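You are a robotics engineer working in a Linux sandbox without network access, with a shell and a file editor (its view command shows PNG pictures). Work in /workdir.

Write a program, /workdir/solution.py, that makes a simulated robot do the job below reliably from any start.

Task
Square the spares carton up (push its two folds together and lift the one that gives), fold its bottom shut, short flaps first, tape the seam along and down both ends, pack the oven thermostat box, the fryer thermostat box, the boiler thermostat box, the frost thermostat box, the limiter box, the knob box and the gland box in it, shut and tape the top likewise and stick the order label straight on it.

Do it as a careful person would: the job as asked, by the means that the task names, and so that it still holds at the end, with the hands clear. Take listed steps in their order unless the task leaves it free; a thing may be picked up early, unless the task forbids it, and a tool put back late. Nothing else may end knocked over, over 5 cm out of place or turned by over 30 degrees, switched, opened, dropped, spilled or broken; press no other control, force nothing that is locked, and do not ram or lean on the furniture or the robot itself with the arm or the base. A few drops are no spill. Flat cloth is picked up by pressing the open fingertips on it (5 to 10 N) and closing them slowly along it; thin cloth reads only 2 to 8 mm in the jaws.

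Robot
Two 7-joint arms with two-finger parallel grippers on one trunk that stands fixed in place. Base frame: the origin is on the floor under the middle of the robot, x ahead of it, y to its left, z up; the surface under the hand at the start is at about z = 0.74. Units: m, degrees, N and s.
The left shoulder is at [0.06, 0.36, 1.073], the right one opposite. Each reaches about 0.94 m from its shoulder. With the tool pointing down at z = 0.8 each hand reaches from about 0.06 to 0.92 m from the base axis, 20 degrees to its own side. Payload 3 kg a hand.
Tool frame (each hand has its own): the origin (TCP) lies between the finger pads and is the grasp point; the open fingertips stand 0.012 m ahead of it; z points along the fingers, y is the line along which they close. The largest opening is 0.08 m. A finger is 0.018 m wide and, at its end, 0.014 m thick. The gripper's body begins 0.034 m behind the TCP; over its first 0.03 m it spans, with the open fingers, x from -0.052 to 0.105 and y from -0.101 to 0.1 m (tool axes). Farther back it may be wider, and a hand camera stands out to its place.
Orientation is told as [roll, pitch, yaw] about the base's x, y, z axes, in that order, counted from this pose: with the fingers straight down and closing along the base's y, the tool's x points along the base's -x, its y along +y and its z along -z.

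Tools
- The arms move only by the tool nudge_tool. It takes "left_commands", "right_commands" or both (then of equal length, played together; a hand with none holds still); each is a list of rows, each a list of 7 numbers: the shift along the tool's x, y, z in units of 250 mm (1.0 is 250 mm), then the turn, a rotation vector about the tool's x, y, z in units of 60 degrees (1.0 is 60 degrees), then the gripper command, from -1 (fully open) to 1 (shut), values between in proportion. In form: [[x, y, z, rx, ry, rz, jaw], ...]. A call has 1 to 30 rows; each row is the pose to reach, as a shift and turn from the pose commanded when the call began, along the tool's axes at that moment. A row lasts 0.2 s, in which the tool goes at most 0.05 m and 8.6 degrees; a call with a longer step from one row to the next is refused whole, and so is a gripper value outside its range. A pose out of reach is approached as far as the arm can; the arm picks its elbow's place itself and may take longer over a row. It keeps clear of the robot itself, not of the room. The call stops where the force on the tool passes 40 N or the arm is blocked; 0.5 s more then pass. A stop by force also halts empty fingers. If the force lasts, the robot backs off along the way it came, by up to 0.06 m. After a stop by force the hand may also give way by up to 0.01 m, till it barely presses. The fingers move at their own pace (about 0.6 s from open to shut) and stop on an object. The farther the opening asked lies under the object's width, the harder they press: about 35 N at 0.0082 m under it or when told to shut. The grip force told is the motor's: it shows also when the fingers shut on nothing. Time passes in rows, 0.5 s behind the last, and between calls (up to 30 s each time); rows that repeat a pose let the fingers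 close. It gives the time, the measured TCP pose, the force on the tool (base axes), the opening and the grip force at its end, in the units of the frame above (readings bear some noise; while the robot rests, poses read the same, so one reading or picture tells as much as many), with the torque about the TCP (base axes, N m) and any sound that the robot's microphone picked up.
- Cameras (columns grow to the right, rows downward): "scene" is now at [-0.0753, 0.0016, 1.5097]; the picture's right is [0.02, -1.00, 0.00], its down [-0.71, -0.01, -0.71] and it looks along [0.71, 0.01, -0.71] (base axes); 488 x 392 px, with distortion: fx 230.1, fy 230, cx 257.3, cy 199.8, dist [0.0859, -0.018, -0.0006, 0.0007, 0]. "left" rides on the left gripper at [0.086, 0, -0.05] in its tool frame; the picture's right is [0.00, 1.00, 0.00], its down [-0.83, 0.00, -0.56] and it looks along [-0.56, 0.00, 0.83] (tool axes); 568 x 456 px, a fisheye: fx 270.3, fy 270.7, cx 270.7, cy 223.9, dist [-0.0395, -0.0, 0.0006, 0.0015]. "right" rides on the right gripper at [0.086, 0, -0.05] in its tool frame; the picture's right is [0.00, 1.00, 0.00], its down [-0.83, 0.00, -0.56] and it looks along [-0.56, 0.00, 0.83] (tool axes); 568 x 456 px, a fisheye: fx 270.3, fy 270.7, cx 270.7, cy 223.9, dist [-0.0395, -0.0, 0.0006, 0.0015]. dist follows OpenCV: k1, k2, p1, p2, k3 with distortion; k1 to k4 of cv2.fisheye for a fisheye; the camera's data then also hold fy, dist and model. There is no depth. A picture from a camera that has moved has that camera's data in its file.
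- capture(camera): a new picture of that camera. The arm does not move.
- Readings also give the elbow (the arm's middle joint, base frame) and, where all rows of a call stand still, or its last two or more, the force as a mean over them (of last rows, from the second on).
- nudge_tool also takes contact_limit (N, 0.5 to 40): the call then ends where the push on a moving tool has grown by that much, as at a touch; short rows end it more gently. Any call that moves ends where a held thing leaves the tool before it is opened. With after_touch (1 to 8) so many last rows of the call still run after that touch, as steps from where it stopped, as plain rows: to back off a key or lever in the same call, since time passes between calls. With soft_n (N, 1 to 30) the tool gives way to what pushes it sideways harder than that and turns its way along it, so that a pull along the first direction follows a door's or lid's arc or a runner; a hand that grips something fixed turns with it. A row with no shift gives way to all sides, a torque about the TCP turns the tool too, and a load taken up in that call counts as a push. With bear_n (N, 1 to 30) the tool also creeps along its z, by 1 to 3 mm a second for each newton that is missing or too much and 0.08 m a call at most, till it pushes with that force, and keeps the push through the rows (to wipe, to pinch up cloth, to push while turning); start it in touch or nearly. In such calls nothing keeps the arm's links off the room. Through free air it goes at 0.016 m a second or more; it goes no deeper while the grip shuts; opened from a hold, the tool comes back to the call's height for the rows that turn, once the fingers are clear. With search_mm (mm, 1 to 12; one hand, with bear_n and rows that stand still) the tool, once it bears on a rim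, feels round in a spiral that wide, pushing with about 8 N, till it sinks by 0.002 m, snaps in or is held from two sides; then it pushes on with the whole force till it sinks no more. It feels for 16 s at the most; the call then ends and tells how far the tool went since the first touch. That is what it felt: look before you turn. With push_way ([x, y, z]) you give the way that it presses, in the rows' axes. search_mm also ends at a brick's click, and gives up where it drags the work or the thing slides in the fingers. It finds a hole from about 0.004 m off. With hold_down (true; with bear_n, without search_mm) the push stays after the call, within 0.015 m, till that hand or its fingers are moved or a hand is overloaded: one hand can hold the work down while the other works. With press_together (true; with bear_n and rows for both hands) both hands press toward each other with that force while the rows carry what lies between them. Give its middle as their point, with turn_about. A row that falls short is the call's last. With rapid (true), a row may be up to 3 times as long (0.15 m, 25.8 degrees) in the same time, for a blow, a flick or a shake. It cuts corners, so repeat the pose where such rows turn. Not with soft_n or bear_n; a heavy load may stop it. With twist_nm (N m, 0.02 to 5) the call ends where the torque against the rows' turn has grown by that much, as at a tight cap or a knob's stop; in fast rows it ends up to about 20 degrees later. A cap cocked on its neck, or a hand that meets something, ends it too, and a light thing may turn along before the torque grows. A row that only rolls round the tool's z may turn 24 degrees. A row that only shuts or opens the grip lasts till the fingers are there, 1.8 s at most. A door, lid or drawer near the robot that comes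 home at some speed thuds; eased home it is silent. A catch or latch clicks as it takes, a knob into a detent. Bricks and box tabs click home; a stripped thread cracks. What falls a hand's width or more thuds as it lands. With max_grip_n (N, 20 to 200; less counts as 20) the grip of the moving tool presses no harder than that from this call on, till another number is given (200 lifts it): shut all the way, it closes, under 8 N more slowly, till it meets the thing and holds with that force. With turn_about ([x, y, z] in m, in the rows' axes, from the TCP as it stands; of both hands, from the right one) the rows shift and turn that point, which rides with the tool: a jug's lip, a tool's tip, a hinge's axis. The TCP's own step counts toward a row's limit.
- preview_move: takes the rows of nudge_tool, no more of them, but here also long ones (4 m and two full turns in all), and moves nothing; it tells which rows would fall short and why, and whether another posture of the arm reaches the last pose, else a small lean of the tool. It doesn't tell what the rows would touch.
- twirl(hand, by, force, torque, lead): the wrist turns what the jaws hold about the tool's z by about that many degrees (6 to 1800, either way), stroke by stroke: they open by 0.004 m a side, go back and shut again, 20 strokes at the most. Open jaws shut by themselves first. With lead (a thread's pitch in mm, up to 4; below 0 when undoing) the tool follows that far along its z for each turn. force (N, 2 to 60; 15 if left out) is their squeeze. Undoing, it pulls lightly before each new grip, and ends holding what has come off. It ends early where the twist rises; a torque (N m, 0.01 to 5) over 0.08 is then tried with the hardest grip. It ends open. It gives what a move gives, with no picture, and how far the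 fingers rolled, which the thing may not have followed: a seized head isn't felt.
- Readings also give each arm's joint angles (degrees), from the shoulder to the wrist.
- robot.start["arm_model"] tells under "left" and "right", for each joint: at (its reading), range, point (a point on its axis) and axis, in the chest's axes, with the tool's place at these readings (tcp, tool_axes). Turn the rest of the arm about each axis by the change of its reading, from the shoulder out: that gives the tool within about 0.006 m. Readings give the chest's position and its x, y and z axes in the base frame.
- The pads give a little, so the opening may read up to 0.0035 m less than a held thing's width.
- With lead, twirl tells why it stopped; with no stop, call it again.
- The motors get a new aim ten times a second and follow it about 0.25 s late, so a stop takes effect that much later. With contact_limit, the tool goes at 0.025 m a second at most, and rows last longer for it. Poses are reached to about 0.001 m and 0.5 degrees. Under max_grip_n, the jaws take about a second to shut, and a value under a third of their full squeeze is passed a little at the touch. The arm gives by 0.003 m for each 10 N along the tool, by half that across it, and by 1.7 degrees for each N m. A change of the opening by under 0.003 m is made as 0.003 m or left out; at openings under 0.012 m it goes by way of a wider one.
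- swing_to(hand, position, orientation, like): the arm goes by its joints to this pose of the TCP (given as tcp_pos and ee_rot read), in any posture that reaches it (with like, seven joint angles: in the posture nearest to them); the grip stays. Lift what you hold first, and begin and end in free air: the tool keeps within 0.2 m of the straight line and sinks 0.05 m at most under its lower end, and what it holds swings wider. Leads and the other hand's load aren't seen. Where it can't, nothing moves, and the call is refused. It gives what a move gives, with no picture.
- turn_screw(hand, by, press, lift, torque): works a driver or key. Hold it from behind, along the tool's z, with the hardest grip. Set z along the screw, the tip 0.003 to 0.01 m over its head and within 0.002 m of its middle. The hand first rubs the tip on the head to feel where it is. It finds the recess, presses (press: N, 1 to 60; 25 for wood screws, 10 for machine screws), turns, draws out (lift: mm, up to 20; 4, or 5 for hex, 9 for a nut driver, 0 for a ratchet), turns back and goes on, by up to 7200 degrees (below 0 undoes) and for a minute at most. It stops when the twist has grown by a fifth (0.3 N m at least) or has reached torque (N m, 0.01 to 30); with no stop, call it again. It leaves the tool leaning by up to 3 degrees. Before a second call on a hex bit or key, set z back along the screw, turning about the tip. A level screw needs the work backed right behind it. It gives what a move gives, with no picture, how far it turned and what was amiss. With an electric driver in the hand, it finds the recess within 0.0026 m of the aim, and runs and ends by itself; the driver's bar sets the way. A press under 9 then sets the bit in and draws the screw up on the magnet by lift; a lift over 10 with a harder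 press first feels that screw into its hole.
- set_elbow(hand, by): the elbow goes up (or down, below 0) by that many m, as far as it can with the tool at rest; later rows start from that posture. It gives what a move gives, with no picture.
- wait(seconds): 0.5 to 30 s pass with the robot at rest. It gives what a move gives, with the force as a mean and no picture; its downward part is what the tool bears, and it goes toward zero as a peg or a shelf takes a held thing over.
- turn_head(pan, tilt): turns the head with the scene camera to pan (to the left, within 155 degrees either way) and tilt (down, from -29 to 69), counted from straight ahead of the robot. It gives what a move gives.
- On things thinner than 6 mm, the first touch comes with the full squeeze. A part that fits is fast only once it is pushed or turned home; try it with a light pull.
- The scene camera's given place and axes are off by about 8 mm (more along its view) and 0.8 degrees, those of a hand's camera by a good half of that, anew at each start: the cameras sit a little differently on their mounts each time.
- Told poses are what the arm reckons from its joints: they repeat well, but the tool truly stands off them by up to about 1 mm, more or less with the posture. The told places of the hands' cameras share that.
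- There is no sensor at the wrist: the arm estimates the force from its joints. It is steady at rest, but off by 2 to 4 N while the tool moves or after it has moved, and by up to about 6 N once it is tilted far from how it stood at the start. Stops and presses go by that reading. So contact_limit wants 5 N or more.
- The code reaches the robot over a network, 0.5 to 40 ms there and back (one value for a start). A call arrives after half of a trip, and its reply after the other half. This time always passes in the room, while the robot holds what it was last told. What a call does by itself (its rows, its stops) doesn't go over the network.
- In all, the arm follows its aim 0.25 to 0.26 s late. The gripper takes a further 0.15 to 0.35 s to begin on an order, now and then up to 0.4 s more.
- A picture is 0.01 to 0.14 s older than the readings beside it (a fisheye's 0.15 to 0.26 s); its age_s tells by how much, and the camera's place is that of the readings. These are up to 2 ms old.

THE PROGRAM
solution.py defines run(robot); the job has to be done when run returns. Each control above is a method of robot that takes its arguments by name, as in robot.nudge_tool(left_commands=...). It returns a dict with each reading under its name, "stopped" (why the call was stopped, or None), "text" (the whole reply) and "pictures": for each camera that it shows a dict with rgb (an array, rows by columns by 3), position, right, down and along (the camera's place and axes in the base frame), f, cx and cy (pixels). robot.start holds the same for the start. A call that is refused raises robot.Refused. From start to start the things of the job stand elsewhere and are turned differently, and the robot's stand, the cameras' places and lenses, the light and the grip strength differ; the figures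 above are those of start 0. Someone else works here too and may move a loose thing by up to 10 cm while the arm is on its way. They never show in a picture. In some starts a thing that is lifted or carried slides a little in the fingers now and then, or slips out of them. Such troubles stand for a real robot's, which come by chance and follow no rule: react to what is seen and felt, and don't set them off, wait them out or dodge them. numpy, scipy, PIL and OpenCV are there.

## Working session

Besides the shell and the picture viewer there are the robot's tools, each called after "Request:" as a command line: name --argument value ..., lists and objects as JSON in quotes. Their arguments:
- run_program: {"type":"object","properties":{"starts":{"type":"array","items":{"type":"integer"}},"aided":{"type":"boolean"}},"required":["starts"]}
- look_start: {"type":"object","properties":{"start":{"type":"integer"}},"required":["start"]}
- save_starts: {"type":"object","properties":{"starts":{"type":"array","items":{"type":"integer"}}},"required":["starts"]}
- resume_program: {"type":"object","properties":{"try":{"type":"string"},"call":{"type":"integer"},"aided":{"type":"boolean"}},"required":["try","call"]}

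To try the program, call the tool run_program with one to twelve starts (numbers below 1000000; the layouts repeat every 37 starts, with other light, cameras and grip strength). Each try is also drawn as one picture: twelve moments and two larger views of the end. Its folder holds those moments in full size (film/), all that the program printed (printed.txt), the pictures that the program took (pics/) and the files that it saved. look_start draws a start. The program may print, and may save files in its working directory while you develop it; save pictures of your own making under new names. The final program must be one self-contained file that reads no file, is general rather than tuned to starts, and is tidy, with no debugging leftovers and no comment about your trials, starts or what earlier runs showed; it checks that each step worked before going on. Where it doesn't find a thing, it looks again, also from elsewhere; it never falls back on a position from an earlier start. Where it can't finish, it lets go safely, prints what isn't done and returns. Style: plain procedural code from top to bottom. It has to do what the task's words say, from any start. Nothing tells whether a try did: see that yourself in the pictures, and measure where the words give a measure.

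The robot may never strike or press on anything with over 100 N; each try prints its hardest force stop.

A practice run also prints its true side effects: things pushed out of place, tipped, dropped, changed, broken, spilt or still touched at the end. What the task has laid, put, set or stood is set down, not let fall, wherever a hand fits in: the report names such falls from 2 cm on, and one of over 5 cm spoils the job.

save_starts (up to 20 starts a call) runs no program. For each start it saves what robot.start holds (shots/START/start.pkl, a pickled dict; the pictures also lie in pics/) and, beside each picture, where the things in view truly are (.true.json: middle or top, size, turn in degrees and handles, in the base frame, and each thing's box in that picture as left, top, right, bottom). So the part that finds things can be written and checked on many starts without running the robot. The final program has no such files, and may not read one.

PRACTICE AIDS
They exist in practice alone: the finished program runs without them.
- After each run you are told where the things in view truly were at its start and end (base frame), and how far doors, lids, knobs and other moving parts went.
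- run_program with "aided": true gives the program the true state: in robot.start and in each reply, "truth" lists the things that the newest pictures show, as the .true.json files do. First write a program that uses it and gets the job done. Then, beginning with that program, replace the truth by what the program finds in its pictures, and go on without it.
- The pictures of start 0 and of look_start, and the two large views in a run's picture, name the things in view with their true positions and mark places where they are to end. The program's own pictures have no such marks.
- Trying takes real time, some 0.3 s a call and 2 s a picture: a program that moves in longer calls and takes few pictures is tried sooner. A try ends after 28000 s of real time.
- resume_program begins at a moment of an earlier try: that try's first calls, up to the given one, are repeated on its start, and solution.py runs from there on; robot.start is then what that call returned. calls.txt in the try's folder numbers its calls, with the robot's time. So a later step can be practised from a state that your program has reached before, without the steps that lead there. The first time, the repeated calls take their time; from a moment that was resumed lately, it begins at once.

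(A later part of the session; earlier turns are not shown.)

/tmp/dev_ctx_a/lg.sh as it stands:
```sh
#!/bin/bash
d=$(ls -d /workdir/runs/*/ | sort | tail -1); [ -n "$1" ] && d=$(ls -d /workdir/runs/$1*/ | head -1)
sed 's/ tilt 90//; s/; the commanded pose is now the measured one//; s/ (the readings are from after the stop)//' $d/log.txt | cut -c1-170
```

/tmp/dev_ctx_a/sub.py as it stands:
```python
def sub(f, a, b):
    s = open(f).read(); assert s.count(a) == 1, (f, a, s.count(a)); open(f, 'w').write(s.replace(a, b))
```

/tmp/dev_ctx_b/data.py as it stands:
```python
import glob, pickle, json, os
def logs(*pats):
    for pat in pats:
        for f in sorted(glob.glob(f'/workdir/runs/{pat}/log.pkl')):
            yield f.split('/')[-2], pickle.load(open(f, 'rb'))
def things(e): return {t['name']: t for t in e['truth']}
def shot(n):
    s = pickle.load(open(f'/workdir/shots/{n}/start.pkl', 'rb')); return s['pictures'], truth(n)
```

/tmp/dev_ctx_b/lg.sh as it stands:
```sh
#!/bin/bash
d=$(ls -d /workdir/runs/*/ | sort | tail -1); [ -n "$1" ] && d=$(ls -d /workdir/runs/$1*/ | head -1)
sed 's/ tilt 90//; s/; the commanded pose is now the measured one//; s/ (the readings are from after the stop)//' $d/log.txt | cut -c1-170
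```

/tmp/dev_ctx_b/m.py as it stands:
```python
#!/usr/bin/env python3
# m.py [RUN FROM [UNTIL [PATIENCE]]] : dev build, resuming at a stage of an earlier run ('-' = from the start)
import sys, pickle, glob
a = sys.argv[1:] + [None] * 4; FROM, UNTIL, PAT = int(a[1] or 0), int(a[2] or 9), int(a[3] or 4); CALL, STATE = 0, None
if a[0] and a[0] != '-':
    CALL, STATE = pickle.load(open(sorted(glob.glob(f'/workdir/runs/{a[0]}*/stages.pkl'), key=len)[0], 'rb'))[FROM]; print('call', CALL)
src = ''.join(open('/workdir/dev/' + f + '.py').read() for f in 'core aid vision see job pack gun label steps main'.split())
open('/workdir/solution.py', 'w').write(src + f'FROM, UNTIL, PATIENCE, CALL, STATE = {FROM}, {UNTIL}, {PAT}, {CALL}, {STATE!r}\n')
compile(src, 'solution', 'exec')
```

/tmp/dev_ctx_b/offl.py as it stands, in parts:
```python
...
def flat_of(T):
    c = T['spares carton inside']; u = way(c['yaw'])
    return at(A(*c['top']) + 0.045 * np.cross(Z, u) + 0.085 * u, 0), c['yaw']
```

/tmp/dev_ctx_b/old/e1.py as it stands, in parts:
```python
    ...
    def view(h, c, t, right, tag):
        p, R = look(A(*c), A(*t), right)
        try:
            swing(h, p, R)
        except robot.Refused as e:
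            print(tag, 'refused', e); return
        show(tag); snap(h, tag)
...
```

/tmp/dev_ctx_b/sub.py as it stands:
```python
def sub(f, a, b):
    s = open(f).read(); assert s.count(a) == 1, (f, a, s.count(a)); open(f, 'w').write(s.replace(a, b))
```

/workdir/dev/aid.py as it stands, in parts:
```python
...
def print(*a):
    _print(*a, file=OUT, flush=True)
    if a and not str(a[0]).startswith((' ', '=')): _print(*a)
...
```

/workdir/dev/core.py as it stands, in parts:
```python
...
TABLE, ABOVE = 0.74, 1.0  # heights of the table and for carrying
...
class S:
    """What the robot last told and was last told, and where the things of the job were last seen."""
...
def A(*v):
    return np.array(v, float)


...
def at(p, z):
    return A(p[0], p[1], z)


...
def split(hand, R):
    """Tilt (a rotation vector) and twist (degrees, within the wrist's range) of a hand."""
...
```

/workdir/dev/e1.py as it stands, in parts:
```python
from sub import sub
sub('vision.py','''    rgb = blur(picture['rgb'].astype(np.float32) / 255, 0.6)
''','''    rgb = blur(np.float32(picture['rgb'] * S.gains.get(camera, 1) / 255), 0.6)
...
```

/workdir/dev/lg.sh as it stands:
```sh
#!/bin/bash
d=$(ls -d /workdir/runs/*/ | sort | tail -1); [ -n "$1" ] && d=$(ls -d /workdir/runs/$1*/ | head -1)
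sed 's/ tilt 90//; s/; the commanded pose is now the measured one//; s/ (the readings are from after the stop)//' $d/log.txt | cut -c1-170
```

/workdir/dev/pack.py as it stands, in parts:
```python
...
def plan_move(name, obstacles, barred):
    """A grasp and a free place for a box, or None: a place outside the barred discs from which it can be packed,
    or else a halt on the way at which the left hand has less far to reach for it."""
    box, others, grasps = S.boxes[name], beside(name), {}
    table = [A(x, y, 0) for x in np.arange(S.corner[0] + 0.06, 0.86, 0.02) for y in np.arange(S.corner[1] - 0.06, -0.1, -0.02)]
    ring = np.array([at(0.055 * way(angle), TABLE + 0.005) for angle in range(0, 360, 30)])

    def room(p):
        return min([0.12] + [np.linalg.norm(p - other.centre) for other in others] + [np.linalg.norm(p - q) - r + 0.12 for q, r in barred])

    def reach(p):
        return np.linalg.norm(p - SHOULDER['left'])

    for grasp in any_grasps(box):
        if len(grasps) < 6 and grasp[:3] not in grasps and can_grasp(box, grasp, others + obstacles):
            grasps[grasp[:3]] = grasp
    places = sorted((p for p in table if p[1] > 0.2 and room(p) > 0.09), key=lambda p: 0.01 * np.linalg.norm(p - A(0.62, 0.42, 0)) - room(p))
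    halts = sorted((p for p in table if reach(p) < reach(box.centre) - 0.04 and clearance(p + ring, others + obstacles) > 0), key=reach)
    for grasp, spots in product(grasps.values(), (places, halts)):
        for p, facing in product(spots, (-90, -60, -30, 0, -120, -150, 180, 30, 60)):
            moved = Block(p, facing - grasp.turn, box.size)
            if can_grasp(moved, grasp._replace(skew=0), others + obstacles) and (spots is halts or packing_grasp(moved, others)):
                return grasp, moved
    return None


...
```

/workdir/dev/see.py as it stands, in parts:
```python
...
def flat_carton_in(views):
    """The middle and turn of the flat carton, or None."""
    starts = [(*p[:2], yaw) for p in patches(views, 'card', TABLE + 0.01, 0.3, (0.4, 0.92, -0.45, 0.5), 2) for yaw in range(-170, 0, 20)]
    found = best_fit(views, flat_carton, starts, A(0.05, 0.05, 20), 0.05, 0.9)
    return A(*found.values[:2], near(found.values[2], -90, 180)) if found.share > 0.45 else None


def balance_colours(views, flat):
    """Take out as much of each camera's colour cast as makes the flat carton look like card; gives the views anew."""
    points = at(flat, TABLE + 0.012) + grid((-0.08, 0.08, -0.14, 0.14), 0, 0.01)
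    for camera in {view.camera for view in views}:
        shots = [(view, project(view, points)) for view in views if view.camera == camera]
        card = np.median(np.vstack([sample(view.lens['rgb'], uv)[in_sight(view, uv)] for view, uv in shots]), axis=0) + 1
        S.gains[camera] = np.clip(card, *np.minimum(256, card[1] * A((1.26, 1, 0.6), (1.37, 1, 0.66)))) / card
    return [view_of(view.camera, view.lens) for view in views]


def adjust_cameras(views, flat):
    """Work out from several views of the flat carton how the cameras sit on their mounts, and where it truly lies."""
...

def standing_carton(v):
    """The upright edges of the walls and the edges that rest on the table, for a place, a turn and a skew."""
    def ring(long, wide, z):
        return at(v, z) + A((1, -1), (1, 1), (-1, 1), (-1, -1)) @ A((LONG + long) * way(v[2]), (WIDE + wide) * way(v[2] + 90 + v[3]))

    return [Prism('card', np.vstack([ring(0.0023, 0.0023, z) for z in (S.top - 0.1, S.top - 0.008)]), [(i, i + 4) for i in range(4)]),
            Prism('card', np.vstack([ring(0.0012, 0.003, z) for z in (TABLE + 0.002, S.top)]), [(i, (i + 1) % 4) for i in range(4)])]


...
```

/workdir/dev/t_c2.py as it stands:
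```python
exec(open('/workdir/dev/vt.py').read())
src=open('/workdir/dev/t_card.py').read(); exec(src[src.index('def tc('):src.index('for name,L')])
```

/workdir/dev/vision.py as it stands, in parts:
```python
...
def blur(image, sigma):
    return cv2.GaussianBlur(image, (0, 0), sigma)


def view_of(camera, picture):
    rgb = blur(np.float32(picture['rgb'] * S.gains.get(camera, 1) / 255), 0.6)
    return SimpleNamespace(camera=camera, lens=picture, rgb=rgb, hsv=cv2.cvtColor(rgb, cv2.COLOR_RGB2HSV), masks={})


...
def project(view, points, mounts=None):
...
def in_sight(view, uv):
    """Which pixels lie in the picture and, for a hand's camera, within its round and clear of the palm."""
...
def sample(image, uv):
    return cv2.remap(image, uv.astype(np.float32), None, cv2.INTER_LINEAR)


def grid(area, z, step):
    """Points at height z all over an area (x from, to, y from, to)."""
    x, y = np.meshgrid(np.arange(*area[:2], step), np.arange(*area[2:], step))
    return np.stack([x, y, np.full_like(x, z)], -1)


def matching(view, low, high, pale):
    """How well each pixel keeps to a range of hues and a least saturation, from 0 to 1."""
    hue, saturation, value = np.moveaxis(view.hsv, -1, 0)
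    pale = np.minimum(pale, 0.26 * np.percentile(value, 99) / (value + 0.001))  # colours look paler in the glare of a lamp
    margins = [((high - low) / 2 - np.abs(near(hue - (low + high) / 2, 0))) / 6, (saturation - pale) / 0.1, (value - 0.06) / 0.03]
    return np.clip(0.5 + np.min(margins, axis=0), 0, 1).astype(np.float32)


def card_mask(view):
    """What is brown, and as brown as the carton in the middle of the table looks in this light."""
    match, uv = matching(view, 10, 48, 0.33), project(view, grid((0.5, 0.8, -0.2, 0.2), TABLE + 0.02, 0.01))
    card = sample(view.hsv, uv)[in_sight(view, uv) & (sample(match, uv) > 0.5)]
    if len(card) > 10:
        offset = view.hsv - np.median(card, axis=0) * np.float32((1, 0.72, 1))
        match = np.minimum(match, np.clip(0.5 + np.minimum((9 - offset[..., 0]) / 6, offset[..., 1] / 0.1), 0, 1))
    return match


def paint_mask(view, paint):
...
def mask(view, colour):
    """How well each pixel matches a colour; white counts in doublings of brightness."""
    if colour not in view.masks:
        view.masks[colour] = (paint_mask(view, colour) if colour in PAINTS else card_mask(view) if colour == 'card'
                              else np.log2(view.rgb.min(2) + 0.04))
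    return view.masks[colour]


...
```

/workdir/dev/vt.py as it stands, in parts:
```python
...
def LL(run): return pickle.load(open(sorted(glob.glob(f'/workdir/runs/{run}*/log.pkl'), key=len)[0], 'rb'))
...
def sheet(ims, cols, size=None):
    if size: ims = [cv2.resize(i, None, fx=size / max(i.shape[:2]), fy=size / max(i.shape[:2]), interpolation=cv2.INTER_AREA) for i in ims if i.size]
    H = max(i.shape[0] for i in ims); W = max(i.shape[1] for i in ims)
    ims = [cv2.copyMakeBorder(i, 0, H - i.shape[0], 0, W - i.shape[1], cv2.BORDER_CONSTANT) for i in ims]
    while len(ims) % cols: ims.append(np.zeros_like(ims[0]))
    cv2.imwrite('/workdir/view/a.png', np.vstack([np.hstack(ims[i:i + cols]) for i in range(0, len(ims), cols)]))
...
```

Request:
resume_program --try "139_start426" --call 121 --aided true

```text
start 426: the program ran to its end; ended at 428 s after 103 calls; force stops 0; side effects: none; picture: runs/140_start426/film.png
truly, at the start (base frame, m): spares carton middle [0.627, 0.122, 0.742], turned -67.0 degrees; oven thermostat box middle [0.561, 0.354, 0.76], turned -85.0 degrees; spares carton inside top [0.586, 0.104, 0.828], turned -67.0 degrees; fryer thermostat box middle [0.775, 0.325, 0.76], turned -178.0 degrees; boiler thermostat box middle [0.683, 0.409, 0.76], turned -158.0 degrees; frost thermostat box middle [0.532, 0.605, 0.76], turned -23.0 degrees; limiter box middle [0.626, 0.531, 0.758], turned -121.0 degrees; knob box middle [0.806, 0.493, 0.761], turned -43.0 degrees; gland box middle [0.895, 0.436, 0.755], turned 39.0 degrees; order label middle [0.588, -0.371, 0.815], turned -86.0 degrees; spares carton front bottom flap middle [0.54, 0.086, 0.742], turned to 0.0 degrees (shut 90.0, open 0.0); spares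 carton left bottom flap middle [0.531, 0.119, 0.749], turned to 0.0 degrees (shut 90.0, open 0.0); spares carton back bottom flap middle [0.606, -0.071, 0.752], turned to 0.0 degrees (shut 90.0, open 0.0); spares carton left wall middle [0.614, 0.154, 0.749], turned to 2.0 degrees (shut 90.0, open 0.0); spares carton back wall middle [0.692, -0.035, 0.752], turned to 178.0 degrees (shut 90.0, open 0.0); spares carton left top flap middle [0.697, 0.189, 0.749], turned to 0.0 degrees (shut 90.0, open 0.0)
truly, at the end (base frame, m): spares carton middle [0.635, -0.015, 0.876], turned 0.0 degrees; oven thermostat box middle [0.561, 0.354, 0.76], turned -85.0 degrees; spares carton inside top [0.635, 0.072, 0.921], turned 0.0 degrees; fryer thermostat box middle [0.775, 0.325, 0.76], turned -178.0 degrees; boiler thermostat box middle [0.683, 0.409, 0.76], turned -158.0 degrees; frost thermostat box middle [0.532, 0.605, 0.76], turned -23.0 degrees; limiter box middle [0.626, 0.531, 0.758], turned -121.0 degrees; knob box middle [0.806, 0.493, 0.761], turned -43.0 degrees; gland box middle [0.516, 0.47, 0.755], turned -59.0 degrees; order label middle [0.588, -0.371, 0.815], turned -86.0 degrees; spares carton left bottom flap middle [0.557, 0.072, 0.923], turned to 90.0 degrees (shut 90.0, open 0.0); spares carton left wall middle [0.513, 0.072, 0.876], turned to 89.9 degrees (shut 90.0, open 0.0); spares carton back bottom flap middle [0.635, 0.116, 0.927], turned to 90.3 degrees (shut 90.0, open 0.0); spares carton back wall middle [0.636, 0.159, 0.876], turned to 90.1 degrees (shut 90.0, open 0.0); spares carton front bottom flap middle [0.635, 0.028, 0.927], turned to 90.2 degrees (shut 90.0, open 0.0); spares carton left top flap middle [0.513, 0.072, 0.787], turned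 to 0.0 degrees (shut 90.0, open 0.0)
truly, parts that move: spares carton front bottom flap turns from 90 (shut) to 0 (open) degrees: 0 at the start, 0 to 90.3 on the way, 90.2 at the end; spares carton left bottom flap turns from 90 (shut) to 0 (open) degrees: 0 at the start, 0 to 99.6 on the way, 90 at the end; spares carton back bottom flap turns from 90 (shut) to 0 (open) degrees: 0 at the start, 0 to 90.3 on the way, 90.3 at the end; spares carton left wall turns from 90 (shut) to 0 (open) degrees: 2 at the start, 2 to 135 on the way, 89.9 at the end; spares carton back wall turns from 90 (shut) to 0 (open) degrees: 178 at the start, 45 to 178 on the way, 90.1 at the end; spares carton left top flap turns from 90 (shut) to 0 (open) degrees: 0 at the start, 0 to 0 on the way, 0 at the end; spares carton front top flap turns from 90 (shut) to 0 (open) degrees: 0 at the start, -3.5 to 0.9 on the way, 0.9 at the end; spares carton back top flap turns from 90 (shut) to 0 (open) degrees: 0 at the start, 0 to 0.4 on the way, 0.4 at the end
The carton is packed, taped and labelled.
```

```bash
cd /workdir/dev; ./lg.sh 140_start426 | cut -c1-150
```

```text
== 3 tape the bottom call 121 t 239
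   gun [644 -249] -30.2 1.00 err [-0 -1] -0.2
   label [587 -370] 4.0 1.00 err [-1 1] 0.0
   carton [-1 0] 85.3 sk-0 1.00 err [-1 -1] -0.7
   turned F [-3 1 1] [-0 2 1] lag [-0 -0 1] [1 -0 0] th=90 lbf=87 rbf=87 fbf=41 bbf=43 [635 72 921] 0.0
   carton [-1 0] -0.7 sk-0 1.00 err [-1 -1] -0.7
   gun [644 -238] -0.3 1.00 err [0 0] -0.3
   aside 0.04
   gun gripped [-43 17 0] 0.0 0 0.022
   force 43.0
   settle right (array([16., 57.,  8., 42., 66., 66., 87.]), array([21., 57., -4., 40., 76., 69., 86.])) [1 -0 1]
   [154. -52.] [3. 0.] 0.022 [-0.2 -0.1  0.3]  | 19 58 2 48 74 64 78
   slide [0 1] 0.73
   gun start [-42 18 0] -3.0 90 0.022
   [154. -52.] [3. 0.] 0.022 [ 0.6 -0.2 -0.3]  | 19 58 2 48 74 64 78
   [119. -52.] [3. 0.] 0.0223 [-3.   0.9 -1.1]  | 20 48 1 65 79 61 68
   [116.  -8.] [3. 0.] 0.0223 [-2.   1.4 -0.4] rip, rip | 21 44 1 65 78 62 72
   [112.   7.] [10.  0.] 0.022 [ 0.5  0.1 -6.4] rip | 21 36 2 75 80 59 64
   [54.  7.] [10.  0.] 0.022 [ 0.4  0.3 -6.4] rip, rip | 22 26 4 91 83 55 58
   [-116.    7.] [10.  0.] 0.022 [-0.1  0.9 -6.5] rip, rip, rip | 25 1 10 124 96 48 48
   [-150.    1.] [96.  0.] 0.022 [0.7 0.3 0.2]  | 25 6 26 160 158 77 -92
   [-150.   -6.] [96.  0.] 0.022 [0.1 0.6 0.9]  | 25 8 26 160 157 79 -94
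   [-145.   -6.] [96.  0.] 0.022 [0.3 0.  0.5]  | 25 8 26 160 157 79 -94
   [-144.   -6.] [96.  0.] 0.022 [ 0.2 -0.2  0.1]  | 25 8 26 159 156 78 -94
   [-142.   -6.] [96.  0.] 0.022 [0.1 0.5 0.6]  | 25 9 25 159 156 78 -94
   [-140.   -6.] [96.  0.] 0.022 [-0.1  0.3  0.1]  | 25 9 25 159 156 78 -94
   [-139.   -6.] [96.  0.] 0.022 [0.1 0.5 0.5]  | 25 9 25 159 156 78 -94
   [-138.   -6.] [96.  0.] 0.022 [0.6 0.3 0.7]  | 24 9 25 159 156 78 -94
   [-136.   -6.] [96.  0.] 0.022 [2.  0.2 0.5] rip | 24 9 25 159 156 78 -94
   [-136.  -35.] [96.  0.] 0.022 [ 1.9 -0.5  0.1] rip | 27 16 21 157 154 82 -97
   [-136.  -49.] [96.  0.] 0.022 [2.  0.6 0.3] rip | 27 19 20 156 153 84 -98
   [-137.  -51.] [62.  0.] 0.022 [ 1.3  0.3 -0.5]  | 26 -4 24 152 149 54 -46
   [-137.  -52.] [48.  0.] 0.022 [0.9 0.2 0.1]  | 25 -6 22 147 138 47 -22
   [-137.  -52.] [44.  0.] 0.022 [0.9 0.5 0.2]  | 25 -6 21 145 134 46 -16
   [-137.  -53.] [40.  0.] 0.022 [ 1.2  0.6 -0.3] snap | 24 -5 21 143 130 44 -9
   [-184.  -53.] [40.  0.] 0.022 [ 0.3  0.5 -0.1]  | 27 -11 23 149 136 44 -10
   [-169.   30.] [8. 0.] 0.022 [ 1.   0.3 -0.1]  | 23 -6 14 130 97 47 52
   taped F [-3 2 -0] [0 2 -4] lag [0 0 1] [-0 0 1] th=90 lbf=90 fbf=90 bbf=90 [635 -15 876] 0.0
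   whole True
   gun back [-43 17 0] -1.0 1 0.022
   gun [645 -197] -0.6 1.00 None
   carton [-1 0] -0.6 sk-0 1.00 err [-1 -1] -0.6
   seam (-0.11, 0) 1.0 0.81/0.54 0.80/0.55
   seam (0.124, -0.012) 1.0 0.84/0.61
   seam (-0.124, -0.012) 1.0 0.86/0.56
== 4 turn the carton over call 224 t 428
The carton is packed, taped and labelled.
```

```bash
cd /workdir/dev; cat > t.py <<'E'
exec(open('vt.py').read())
L=LL('140_start426'); print([(i,e['tag'],e['cam']) for i,e in enumerate(L)][-6:])
sheet([cv2.resize(e['pic']['rgb'][...,::-1],(568,456)) for e in L[-4:]],2)
E
python3 t.py; cat t_stress.py | head -60
```

```text
[(10, 'gun back', 'scene'), (11, 'find_gun', 'right'), (12, 'find_carton', 'left'), (13, 'find_carton', 'right'), (14, 'end_is_taped', 'left'), (15, 'end_is_taped', 'left')]
# t_stress.py SIGMA SEED RUNS... : all detections under other casts, exposure, blur and grain
import sys
exec(open('/workdir/dev/t_c2.py').read())
from multiprocessing import Pool
import zlib
cv2.setNumThreads(1); SIG,SEED=float(sys.argv[1]),int(sys.argv[2])
def spoil(run,L):
    rng=np.random.default_rng(zlib.crc32(run.encode())+SEED)
    K={c:(np.exp(SIG*(rng.normal(0,0.04,3)+rng.normal(0,0.16))),np.exp(SIG*rng.normal(0,0.08)),SIG*abs(rng.normal(0,0.5)),SIG*abs(rng.normal(0,2.5))) for c in('scene','left','right')}
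    for e in L:
        g,gam,bl,no=K[e['cam']]; x=(e['pic']['rgb']/255.)**gam*g*255
        if bl>0.2: x=cv2.GaussianBlur(x,(0,0),bl)
        e['pic']['rgb']=np.clip(x+rng.normal(0,no+1e-9,x.shape),0,255).astype(np.uint8)
    return K
def one(f):
    global fit, pose
    run,L=f.split('/')[-2],pickle.load(open(f,'rb')); K=spoil(run,L); R=[]; T0={}
    for e in L[:12]: T0.update(things(e))
    S.gains={}; S.mounts={}; m,yaw=flat_of(T0); fl=flat_carton_in([view_of('scene',L[0]['pic'])])
    R.append(('flat',0,fl is not None and np.linalg.norm(fl[:2]-m[:2])<0.04,''))
    vs=[view_of(e['cam'],e['pic']) for e in L[:14] if e['tag']=='look_over'][:9]
    vs=balance_colours(vs,A(*m[:2]+0.01,yaw)); gains=dict(S.gains)
    try: r=adjust_cameras(vs,A(*m[:2]+0.01,yaw+1)); R.append(('cams',0,np.linalg.norm(r[:2]-m[:2])<0.004,''))
    except Trouble: R.append(('cams',0,False,''))
    mounts=dict(S.mounts); c=table_corner(vs); c0=L[20]['state']['corner']; R.append(('corner',0,np.abs(c-c0).max()<0.012,mm(c-c0)))
    def W(e): V(e); S.gains=gains; S.mounts=mounts or S.mounts; return view_of(e['cam'],e['pic'])
    nb=0
    for i,e in enumerate(L[:-1]):
        if e['state']['flat'] is None: continue
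        T=things(e); tag=e['tag']
        if tag=='square_up' and e['cam']=='left':
            s=fit([W(e),W(L[i+1])],flat_carton,S.flat,A(0.01,0.01,3),0.01); R.append(('folds',i,s.share>0.27 and np.linalg.norm(s.values[:2]-S.flat[:2])<0.012,f'{s.share:.2f}'))
        elif tag in('find_gun','take_label'):
            v=W(e); t=T.get('red tape gun')
            if t and tag=='find_gun' and t['tilt']<5:
                g=gun_in([v]); R.append(('gun',i,bool(g) and np.linalg.norm(g[0][:2]-(A(*t['centre'])+rot(Z,t['yaw'])@A(-0.042,-0.017,0))[:2])<0.005 and abs(g[1]-t['yaw'])<2.5,str(bool(g))))
            t=T.get('order label')
            if t and tag=='take_label':
                g=label_in([v]); R.append(('label',i,bool(g) and np.linalg.norm(g[0][:2]-t['centre'][:2])<0.006,str(bool(g))))
        elif tag in('lay_label','label_on_carton'):
            v=W(e); t=T.get('order label'); t=t if t and abs(t['centre'][1]-S.centre[1])<0.1 else None
            g=label_in([v],S.top+0.006,around(on_flap_middle(0,0,0),0.08),0.016) if tag=='lay_label' else label_in([v],S.top,around(S.centre,0.1))
            if t or tag!='lay_label': R.append((tag,i,(bool(g) and np.linalg.norm(g[0][:2]-t['centre'][:2])<0.008 and abs(near(g[1]-t['yaw']-90,0,180))<2.5) if t else not g,str(bool(g))))
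        elif (tag,e['cam']) in(('find_carton','left'),('stow','right')):
            T={**T,**things(L[i+1])}; t=tc(T)
            if not t: continue
            vs=[W(e),W(L[i+1])]; loose=abs(t[2]-90)>3; seen=see_carton(vs,15 if loose else 3)
            ok=seen is not None and np.linalg.norm(seen[:2]-t[0][:2])<0.006 and abs(near(S.yaw-t[1],0,180))<2.5; R.append((tag,i,ok,str(seen is not None)))
            a={''.join(w[0] for w in n[14:].split()):x['now'] for n,x in T.items() if n.startswith('spares carton') and 'now' in x}; k='bt'[S.top<0.9]+'f'
            lg=[a[s+k] for s in 'fb' if s+k in a]; sh=[a[s+k] for s in 'lr' if s+k in a]
            if ok and tag=='find_carton' and abs(sin(S.yaw))>0.95 and lg and sh and max(lg)<80:
                R.append(('shorts',i,short_flaps_down(vs)==(min(sh)>70),str(sh)))
                an=[long_flap_angle(vs,seen,far) for far in(False,True)]; R.append(('longs',i,all(min(abs(x-y) for y in an)<7 for x in lg),f'{np.round(an)}{lg}'))
            if ok and tag=='find_carton' and lg and L[i-1]['tag']=='find_gun' and min(lg)>85: R.append(('seam',i,is_taped(vs,(-0.11,0),(0.11,0)),''))
        elif tag=='end_is_taped':
            v=W(e); end=np.sign(e['pose']['left'][0][0]-S.centre[0]); R.append(('end',i,is_taped([v],(end*0.124,-0.012),(end*0.124,-0.04)),''))
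        elif tag=='tape':
            v=W(e); pose=lambda h:e['pose'][h]
            try: s=slide_in_jaws([v]); R.append(('slide',i,abs(s)<0.007,f'{s:.3f}'))
            except Trouble: R.append(('slide',i,False,'none'))
```

View /workdir/view/a.png

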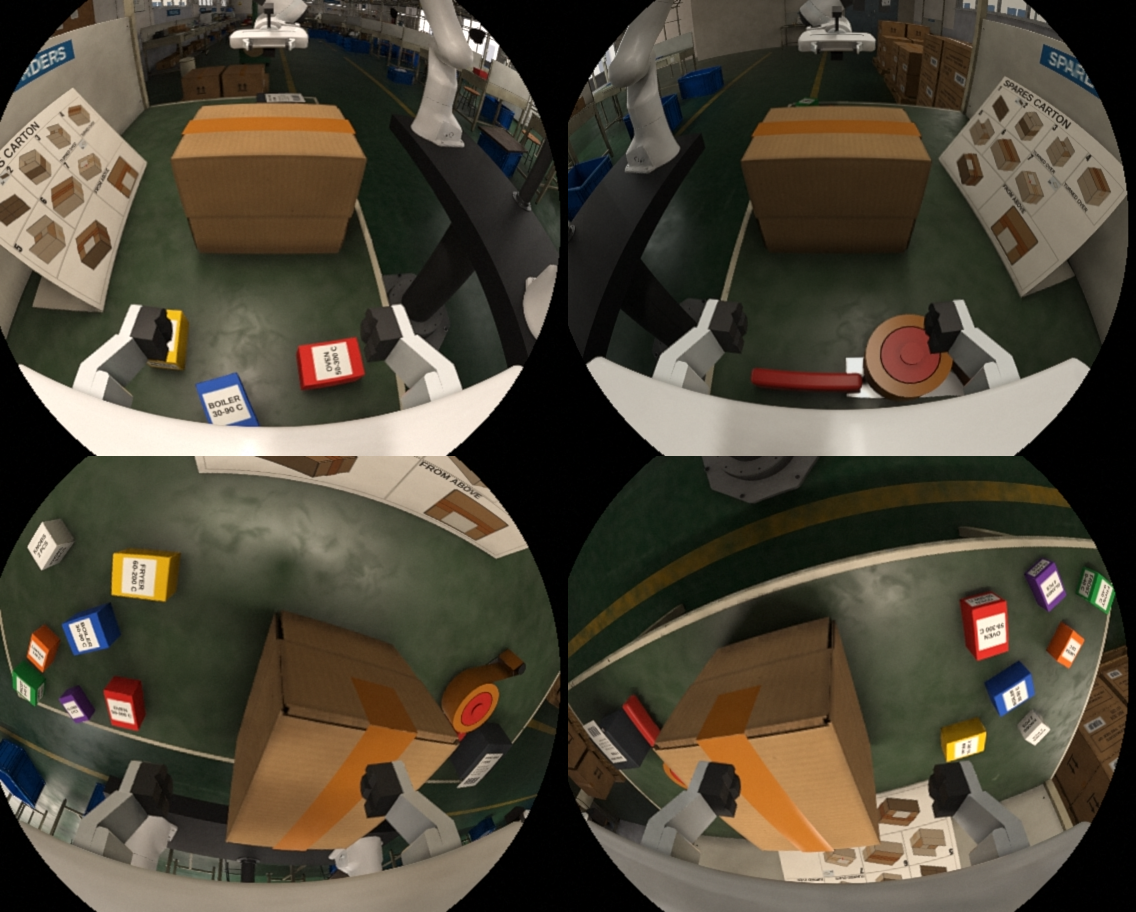

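```bash
cd /workdir/dev; sed -n 60,100p t_stress.py; cat > t.py <<'E'
exec(open('vt.py').read())
L=LL('139_start419'); print([(i,e['tag'],e['cam']) for i,e in enumerate(L)][:14])
S.gains={}; S.mounts={}
fl=flat_carton_in([view_of('scene',L[0]['pic'])]); print(fl)
vs=[view_of(e['cam'],e['pic']) for e in L[:14] if e['tag']=='look_over'][:9]
vs=balance_colours(vs,fl); print(S.gains)
ims=[]
for v in vs[1:5]+vs[5:7]:
    ims.append(v.lens['rgb'][...,::-1]); ims.append(cv2.cvtColor(np.uint8(255*mask(v,'card')),cv2.COLOR_GRAY2BGR))
    pts=at(fl,TABLE+0.012)+grid((-0.08,0.08,-0.14,0.14),0,0.01); uv=project(v,pts); ok=in_sight(v,uv)
    print(v.camera,np.percentile(sample(v.lens['rgb'],uv)[ok],(10,50,90),axis=0).ravel(),np.percentile(sample(v.hsv,uv)[ok],(10,50,90),axis=0).ravel())
sheet(ims,4,380)
E
python3 t.py
```

```text
            except Trouble: R.append(('slide',i,False,'none'))
        elif tag in('pick','find_boxes'):
            v=W(e); p,Rr=e['pose'][e['cam']]; on=lambda n:n+' box' in T and T[n+' box']['centre'][2]<0.764 and T[n+' box']['tilt']<5
            if tag=='find_boxes':
                if L[i-1]['tag']=='find_boxes' or nb>1: continue
                nb+=1; names,area=[n for n in BOXES if on(n) and T[n+' box']['centre'][1]>0.1],(0.44,0.97,-0.2,0.64)
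            else: q=p+0.09*Rr[:,2]; names=[n for n in BOXES if on(n) and np.linalg.norm(A(*T[n+' box']['centre'])[:2]-q[:2])<0.04]; area=around(q,0.13)
            for n in names:
                s,b=box_in([v],n,area); t=T[n+' box']; d=np.linalg.norm(b.centre[:2]-t['centre'][:2]) if b else 1
                R.append((tag,i,s>0.5 and d<(0.005 if tag=='pick' else 0.012),f'{n[:3]}{s:.2f}/{1000*d:.0f}'))
    return run,R,K
if __name__=='__main__' and len(sys.argv)>3:
    fs=[f for pat in sys.argv[3:] for f in sorted(glob.glob(f'/workdir/runs/{pat}/log.pkl')) if __import__('os').path.getsize(f)>4e7]; N={}
    with Pool(2) as P:
        for run,R,K in P.imap(one,fs):
            for k,i,ok,s in R: N.setdefault(k,[]).append(ok)
            bad=[f'{k}{i}:{s}' for k,i,ok,s in R if not ok]
            if bad: print(run,*bad,flush=True)
    print({k:f'{len(v)-sum(v)}/{len(v)}' for k,v in N.items()})
[(0, 'find_flat_carton', 'scene'), (1, 'look_over', 'scene'), (2, 'look_over', 'left'), (3, 'look_over', 'left'), (4, 'look_over', 'left'), (5, 'look_over', 'left'), (6, 'look_over', 'right'), (7, 'look_over', 'right'), (8, 'look_over', 'right'), (9, 'look_over', 'right'), (10, 'trouble', 'scene'), (11, 'find_flat_carton', 'scene'), (12, 'look_over', 'scene'), (13, 'look_over', 'left')]
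[  0.653  -0.033 -68.819]
{'scene': array([1.002, 1.   , 0.968]), 'right': array([1.001, 1.   , 0.977]), 'left': array([1.004, 1.   , 0.905])}
left [253.  251.  184.  254.5 254.  194.  255.  255.  203. ] [57.254  0.278  0.997 59.15   0.314  1.001 59.62   0.347  1.004]
left [228.  187.  132.3 249.  208.  150.  255.  228.  166. ] [36.454  0.412  0.893 38.313  0.456  0.979 44.834  0.477  1.002]
left [205.3 167.  116.  232.5 192.5 138.  255.  238.  175. ] [36.249  0.378  0.808 37.846  0.462  0.914 49.411  0.49   1.003]
left [250.  214.3 155.3 254.  224.  162.  255.  234.  172. ] [40.135  0.391  0.984 42.462  0.423  1.    47.383  0.44   1.003]
right [227. 180. 121. 238. 191. 129. 251. 204. 139.] [33.96   0.459  0.891 34.741  0.471  0.933 35.326  0.482  0.985]
right [199.  149.   98.  213.  164.5 109.  230.  184.  124. ] [31.412  0.475  0.781 32.654  0.501  0.837 34.438  0.521  0.903]
```

View /workdir/view/a.png

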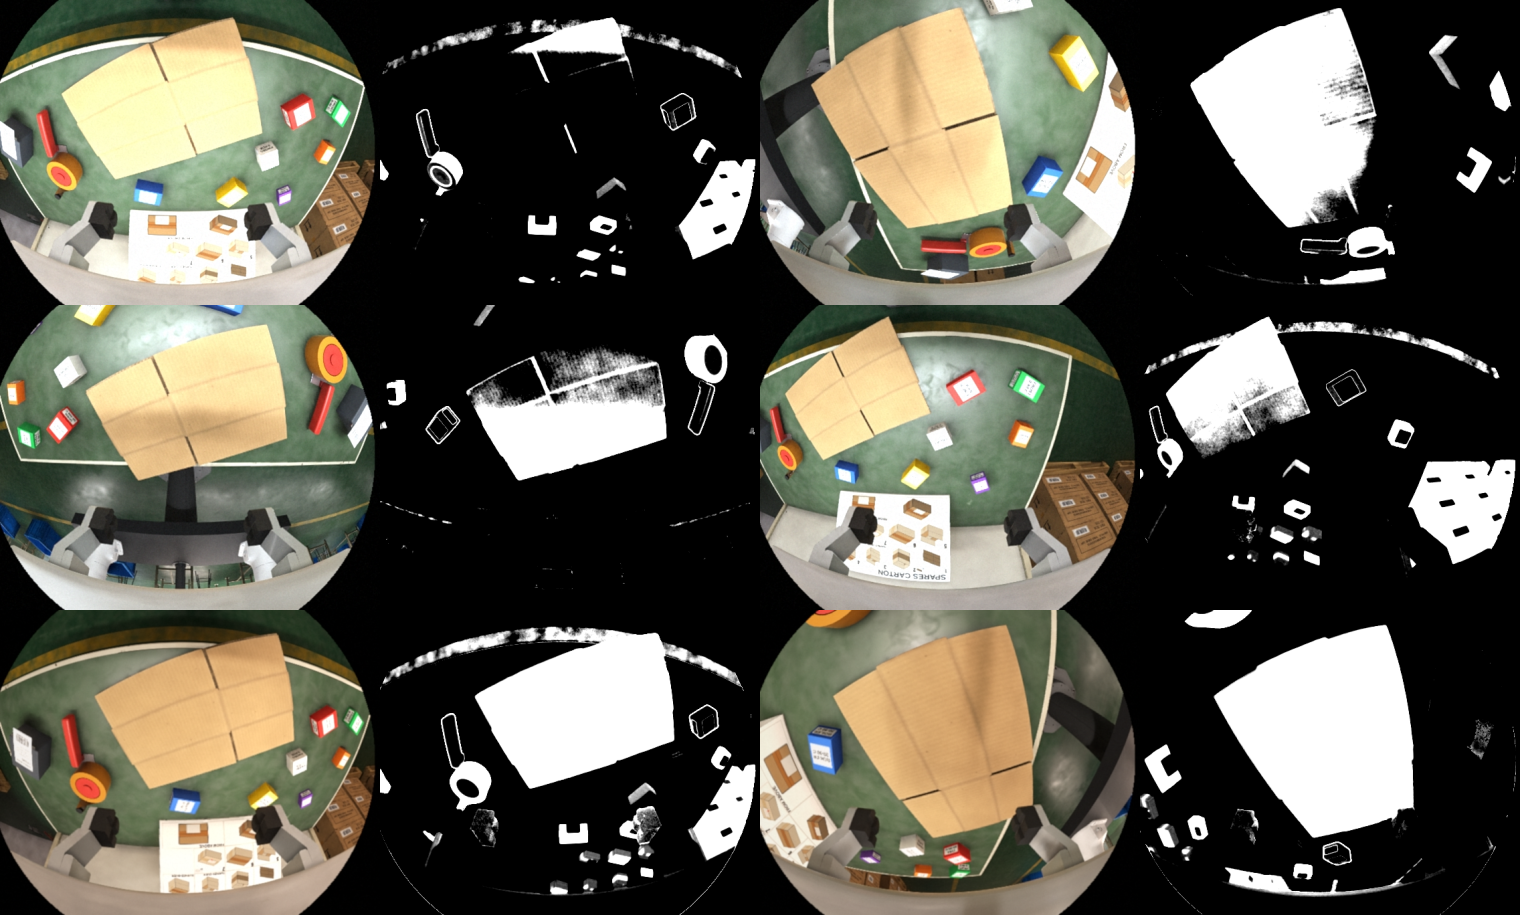

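```bash
cd /workdir/dev; cat > e.py <<'E'
from sub import sub
sub('vision.py', '''    """What is brown, and as brown as the carton in the middle of the table looks in this light."""
''', '''    """What is brown, and as brown as the carton in the middle of the table looks in this light. Overexposed card looks pale yellow."""
''')
sub('vision.py', '''offset[..., 1] / 0.1), 0, 1))
    return match
''', '''offset[..., 1] / 0.1), 0, 1))
    burnt = np.clip((blur(np.float32(view.lens['rgb'][..., 0]), 0.6) - 240) / 8, 0, 1)
    return np.maximum(match, np.minimum(burnt, matching(view, 25, 72, 0.2) - matching(view, 25, 72, 0.6, 1)))
''')
E
echo; sed -n 1,30p t_c2.py | cut -c1-200; ls /workdir/runs | grep -c start; du -sh /workdir/runs
```

```text
exec(open('/workdir/dev/vt.py').read())
src=open('/workdir/dev/t_card.py').read(); exec(src[src.index('def tc('):src.index('for name,L')])
280
17G	/workdir/runs
```

```bash
cd /workdir/dev; cat > e.py <<'E'
from sub import sub
sub('vision.py', '''    """What is brown, and as brown as the carton in the middle of the table looks in this light."""
''', '''    """What is brown, and as brown as the carton in the middle of the table looks in this light; overexposed, it is pale yellow."""
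''')
sub('vision.py', '''offset[..., 1] / 0.1), 0, 1))
    return match
''', '''offset[..., 1] / 0.1), 0, 1))
    return np.maximum(match, matching(view, 25, 72, 0.18) * (view.lens['rgb'][..., 0] > 244) * (view.hsv[..., 1] < 0.6))
''')
sub('see.py', """        card = np.median(np.vstack([sample(view.lens['rgb'], uv)[in_sight(view, uv)] for view, uv in shots]), axis=0) + 1
""", """        pixels = np.vstack([sample(view.lens['rgb'], uv)[in_sight(view, uv)] for view, uv in shots])
        card = np.median(pixels[pixels[:, 0] <= max(248, np.percentile(pixels[:, 0], 10))], axis=0) + 1
""")
E
PYTHONPATH=. python3 e.py; cat >> t.py <<'E'
exec(open('see.py').read().replace('#DEV','').split('def standing_carton')[0])
print(adjust_cameras(vs,fl)); print(flat_of({k:v for e in L[:10] for k,v in {x['name']:x for x in e['truth']}.items()}))
E
python3 t.py | tail -12
```

```text
[(0, 'find_flat_carton', 'scene'), (1, 'look_over', 'scene'), (2, 'look_over', 'left'), (3, 'look_over', 'left'), (4, 'look_over', 'left'), (5, 'look_over', 'left'), (6, 'look_over', 'right'), (7, 'look_over', 'right'), (8, 'look_over', 'right'), (9, 'look_over', 'right'), (10, 'trouble', 'scene'), (11, 'find_flat_carton', 'scene'), (12, 'look_over', 'scene'), (13, 'look_over', 'left')]
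[  0.653  -0.033 -68.82 ]
{'right': array([1.   , 1.   , 0.979]), 'scene': array([1.002, 1.   , 0.968]), 'left': array([1.034, 1.   , 0.926])}
left [253.  251.  184.  254.  254.  194.  255.  255.  203.7] [51.903  0.283  1.027 53.476  0.319  1.032 54.095  0.352  1.034]
left [228.  186.3 132.3 249.  208.  150.  255.  228.  166. ] [33.692  0.416  0.92  35.285  0.46   1.009 41.217  0.481  1.033]
left [205.3 167.  116.  232.5 192.5 138.  255.  238.  175. ] [33.515  0.383  0.833 34.931  0.466  0.942 45.218  0.494  1.033]
left [250.  214.3 155.3 254.  224.  162.  255.  234.  172. ] [36.91   0.395  1.014 39.004  0.428  1.03  43.434  0.444  1.034]
right [227. 180. 121. 238. 191. 129. 251. 204. 139.] [33.999  0.457  0.89  34.776  0.469  0.932 35.366  0.48   0.984]
right [199. 149.  98. 213. 164. 109. 230. 184. 124.] [31.443  0.473  0.779 32.681  0.499  0.835 34.474  0.519  0.902]
   cameras 0.96 [-0.0 1.8 0.3 6.7 0.9 -12.0] [-2.7 5.5 5.1 -1.4 9.7 4.5] [-1.6 0.2 0.7 -0.6 -4.5 1.1]
[  0.652  -0.026 -68.842]
(array([ 0.652, -0.025,  0.   ]), -69.0)
```

View /workdir/view/a.png

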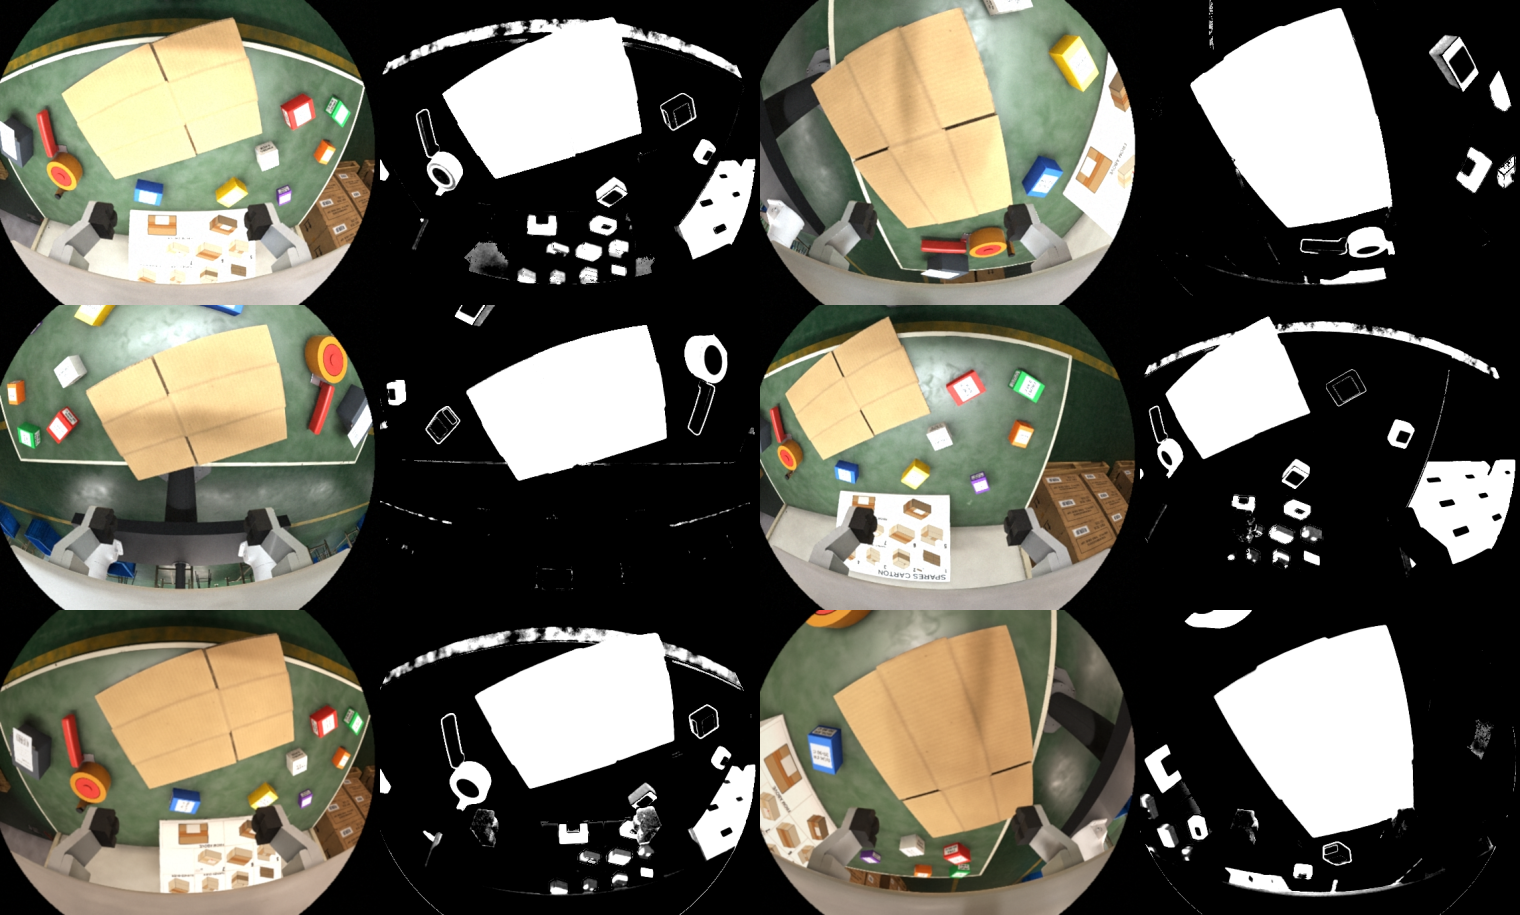

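```bash
cd /workdir/dev; python3 - <<'E'
from sub import sub
sub('pack.py', """    places = sorted((p for p in table if p[1] > 0.2 and room(p) > 0.09), key=lambda p: 0.01 * np.linalg.norm(p - A(0.62, 0.42, 0)) - room(p))
""", """    places = [p for p in table if p[1] > 0.2 and room(p) > 0.09]
    places.sort(key=lambda p: 0.01 * np.linalg.norm(p - A(0.62, 0.42, 0)) - room(p))
""")
E
./b.py; ./m.py - 0 9 4; (nice python3 t_stress.py 1.3 7 '139_*' '134_*' > o1 2>&1 &)
```

```text
unused set()
1714 lines; longest 140 ; over 140: 0
```

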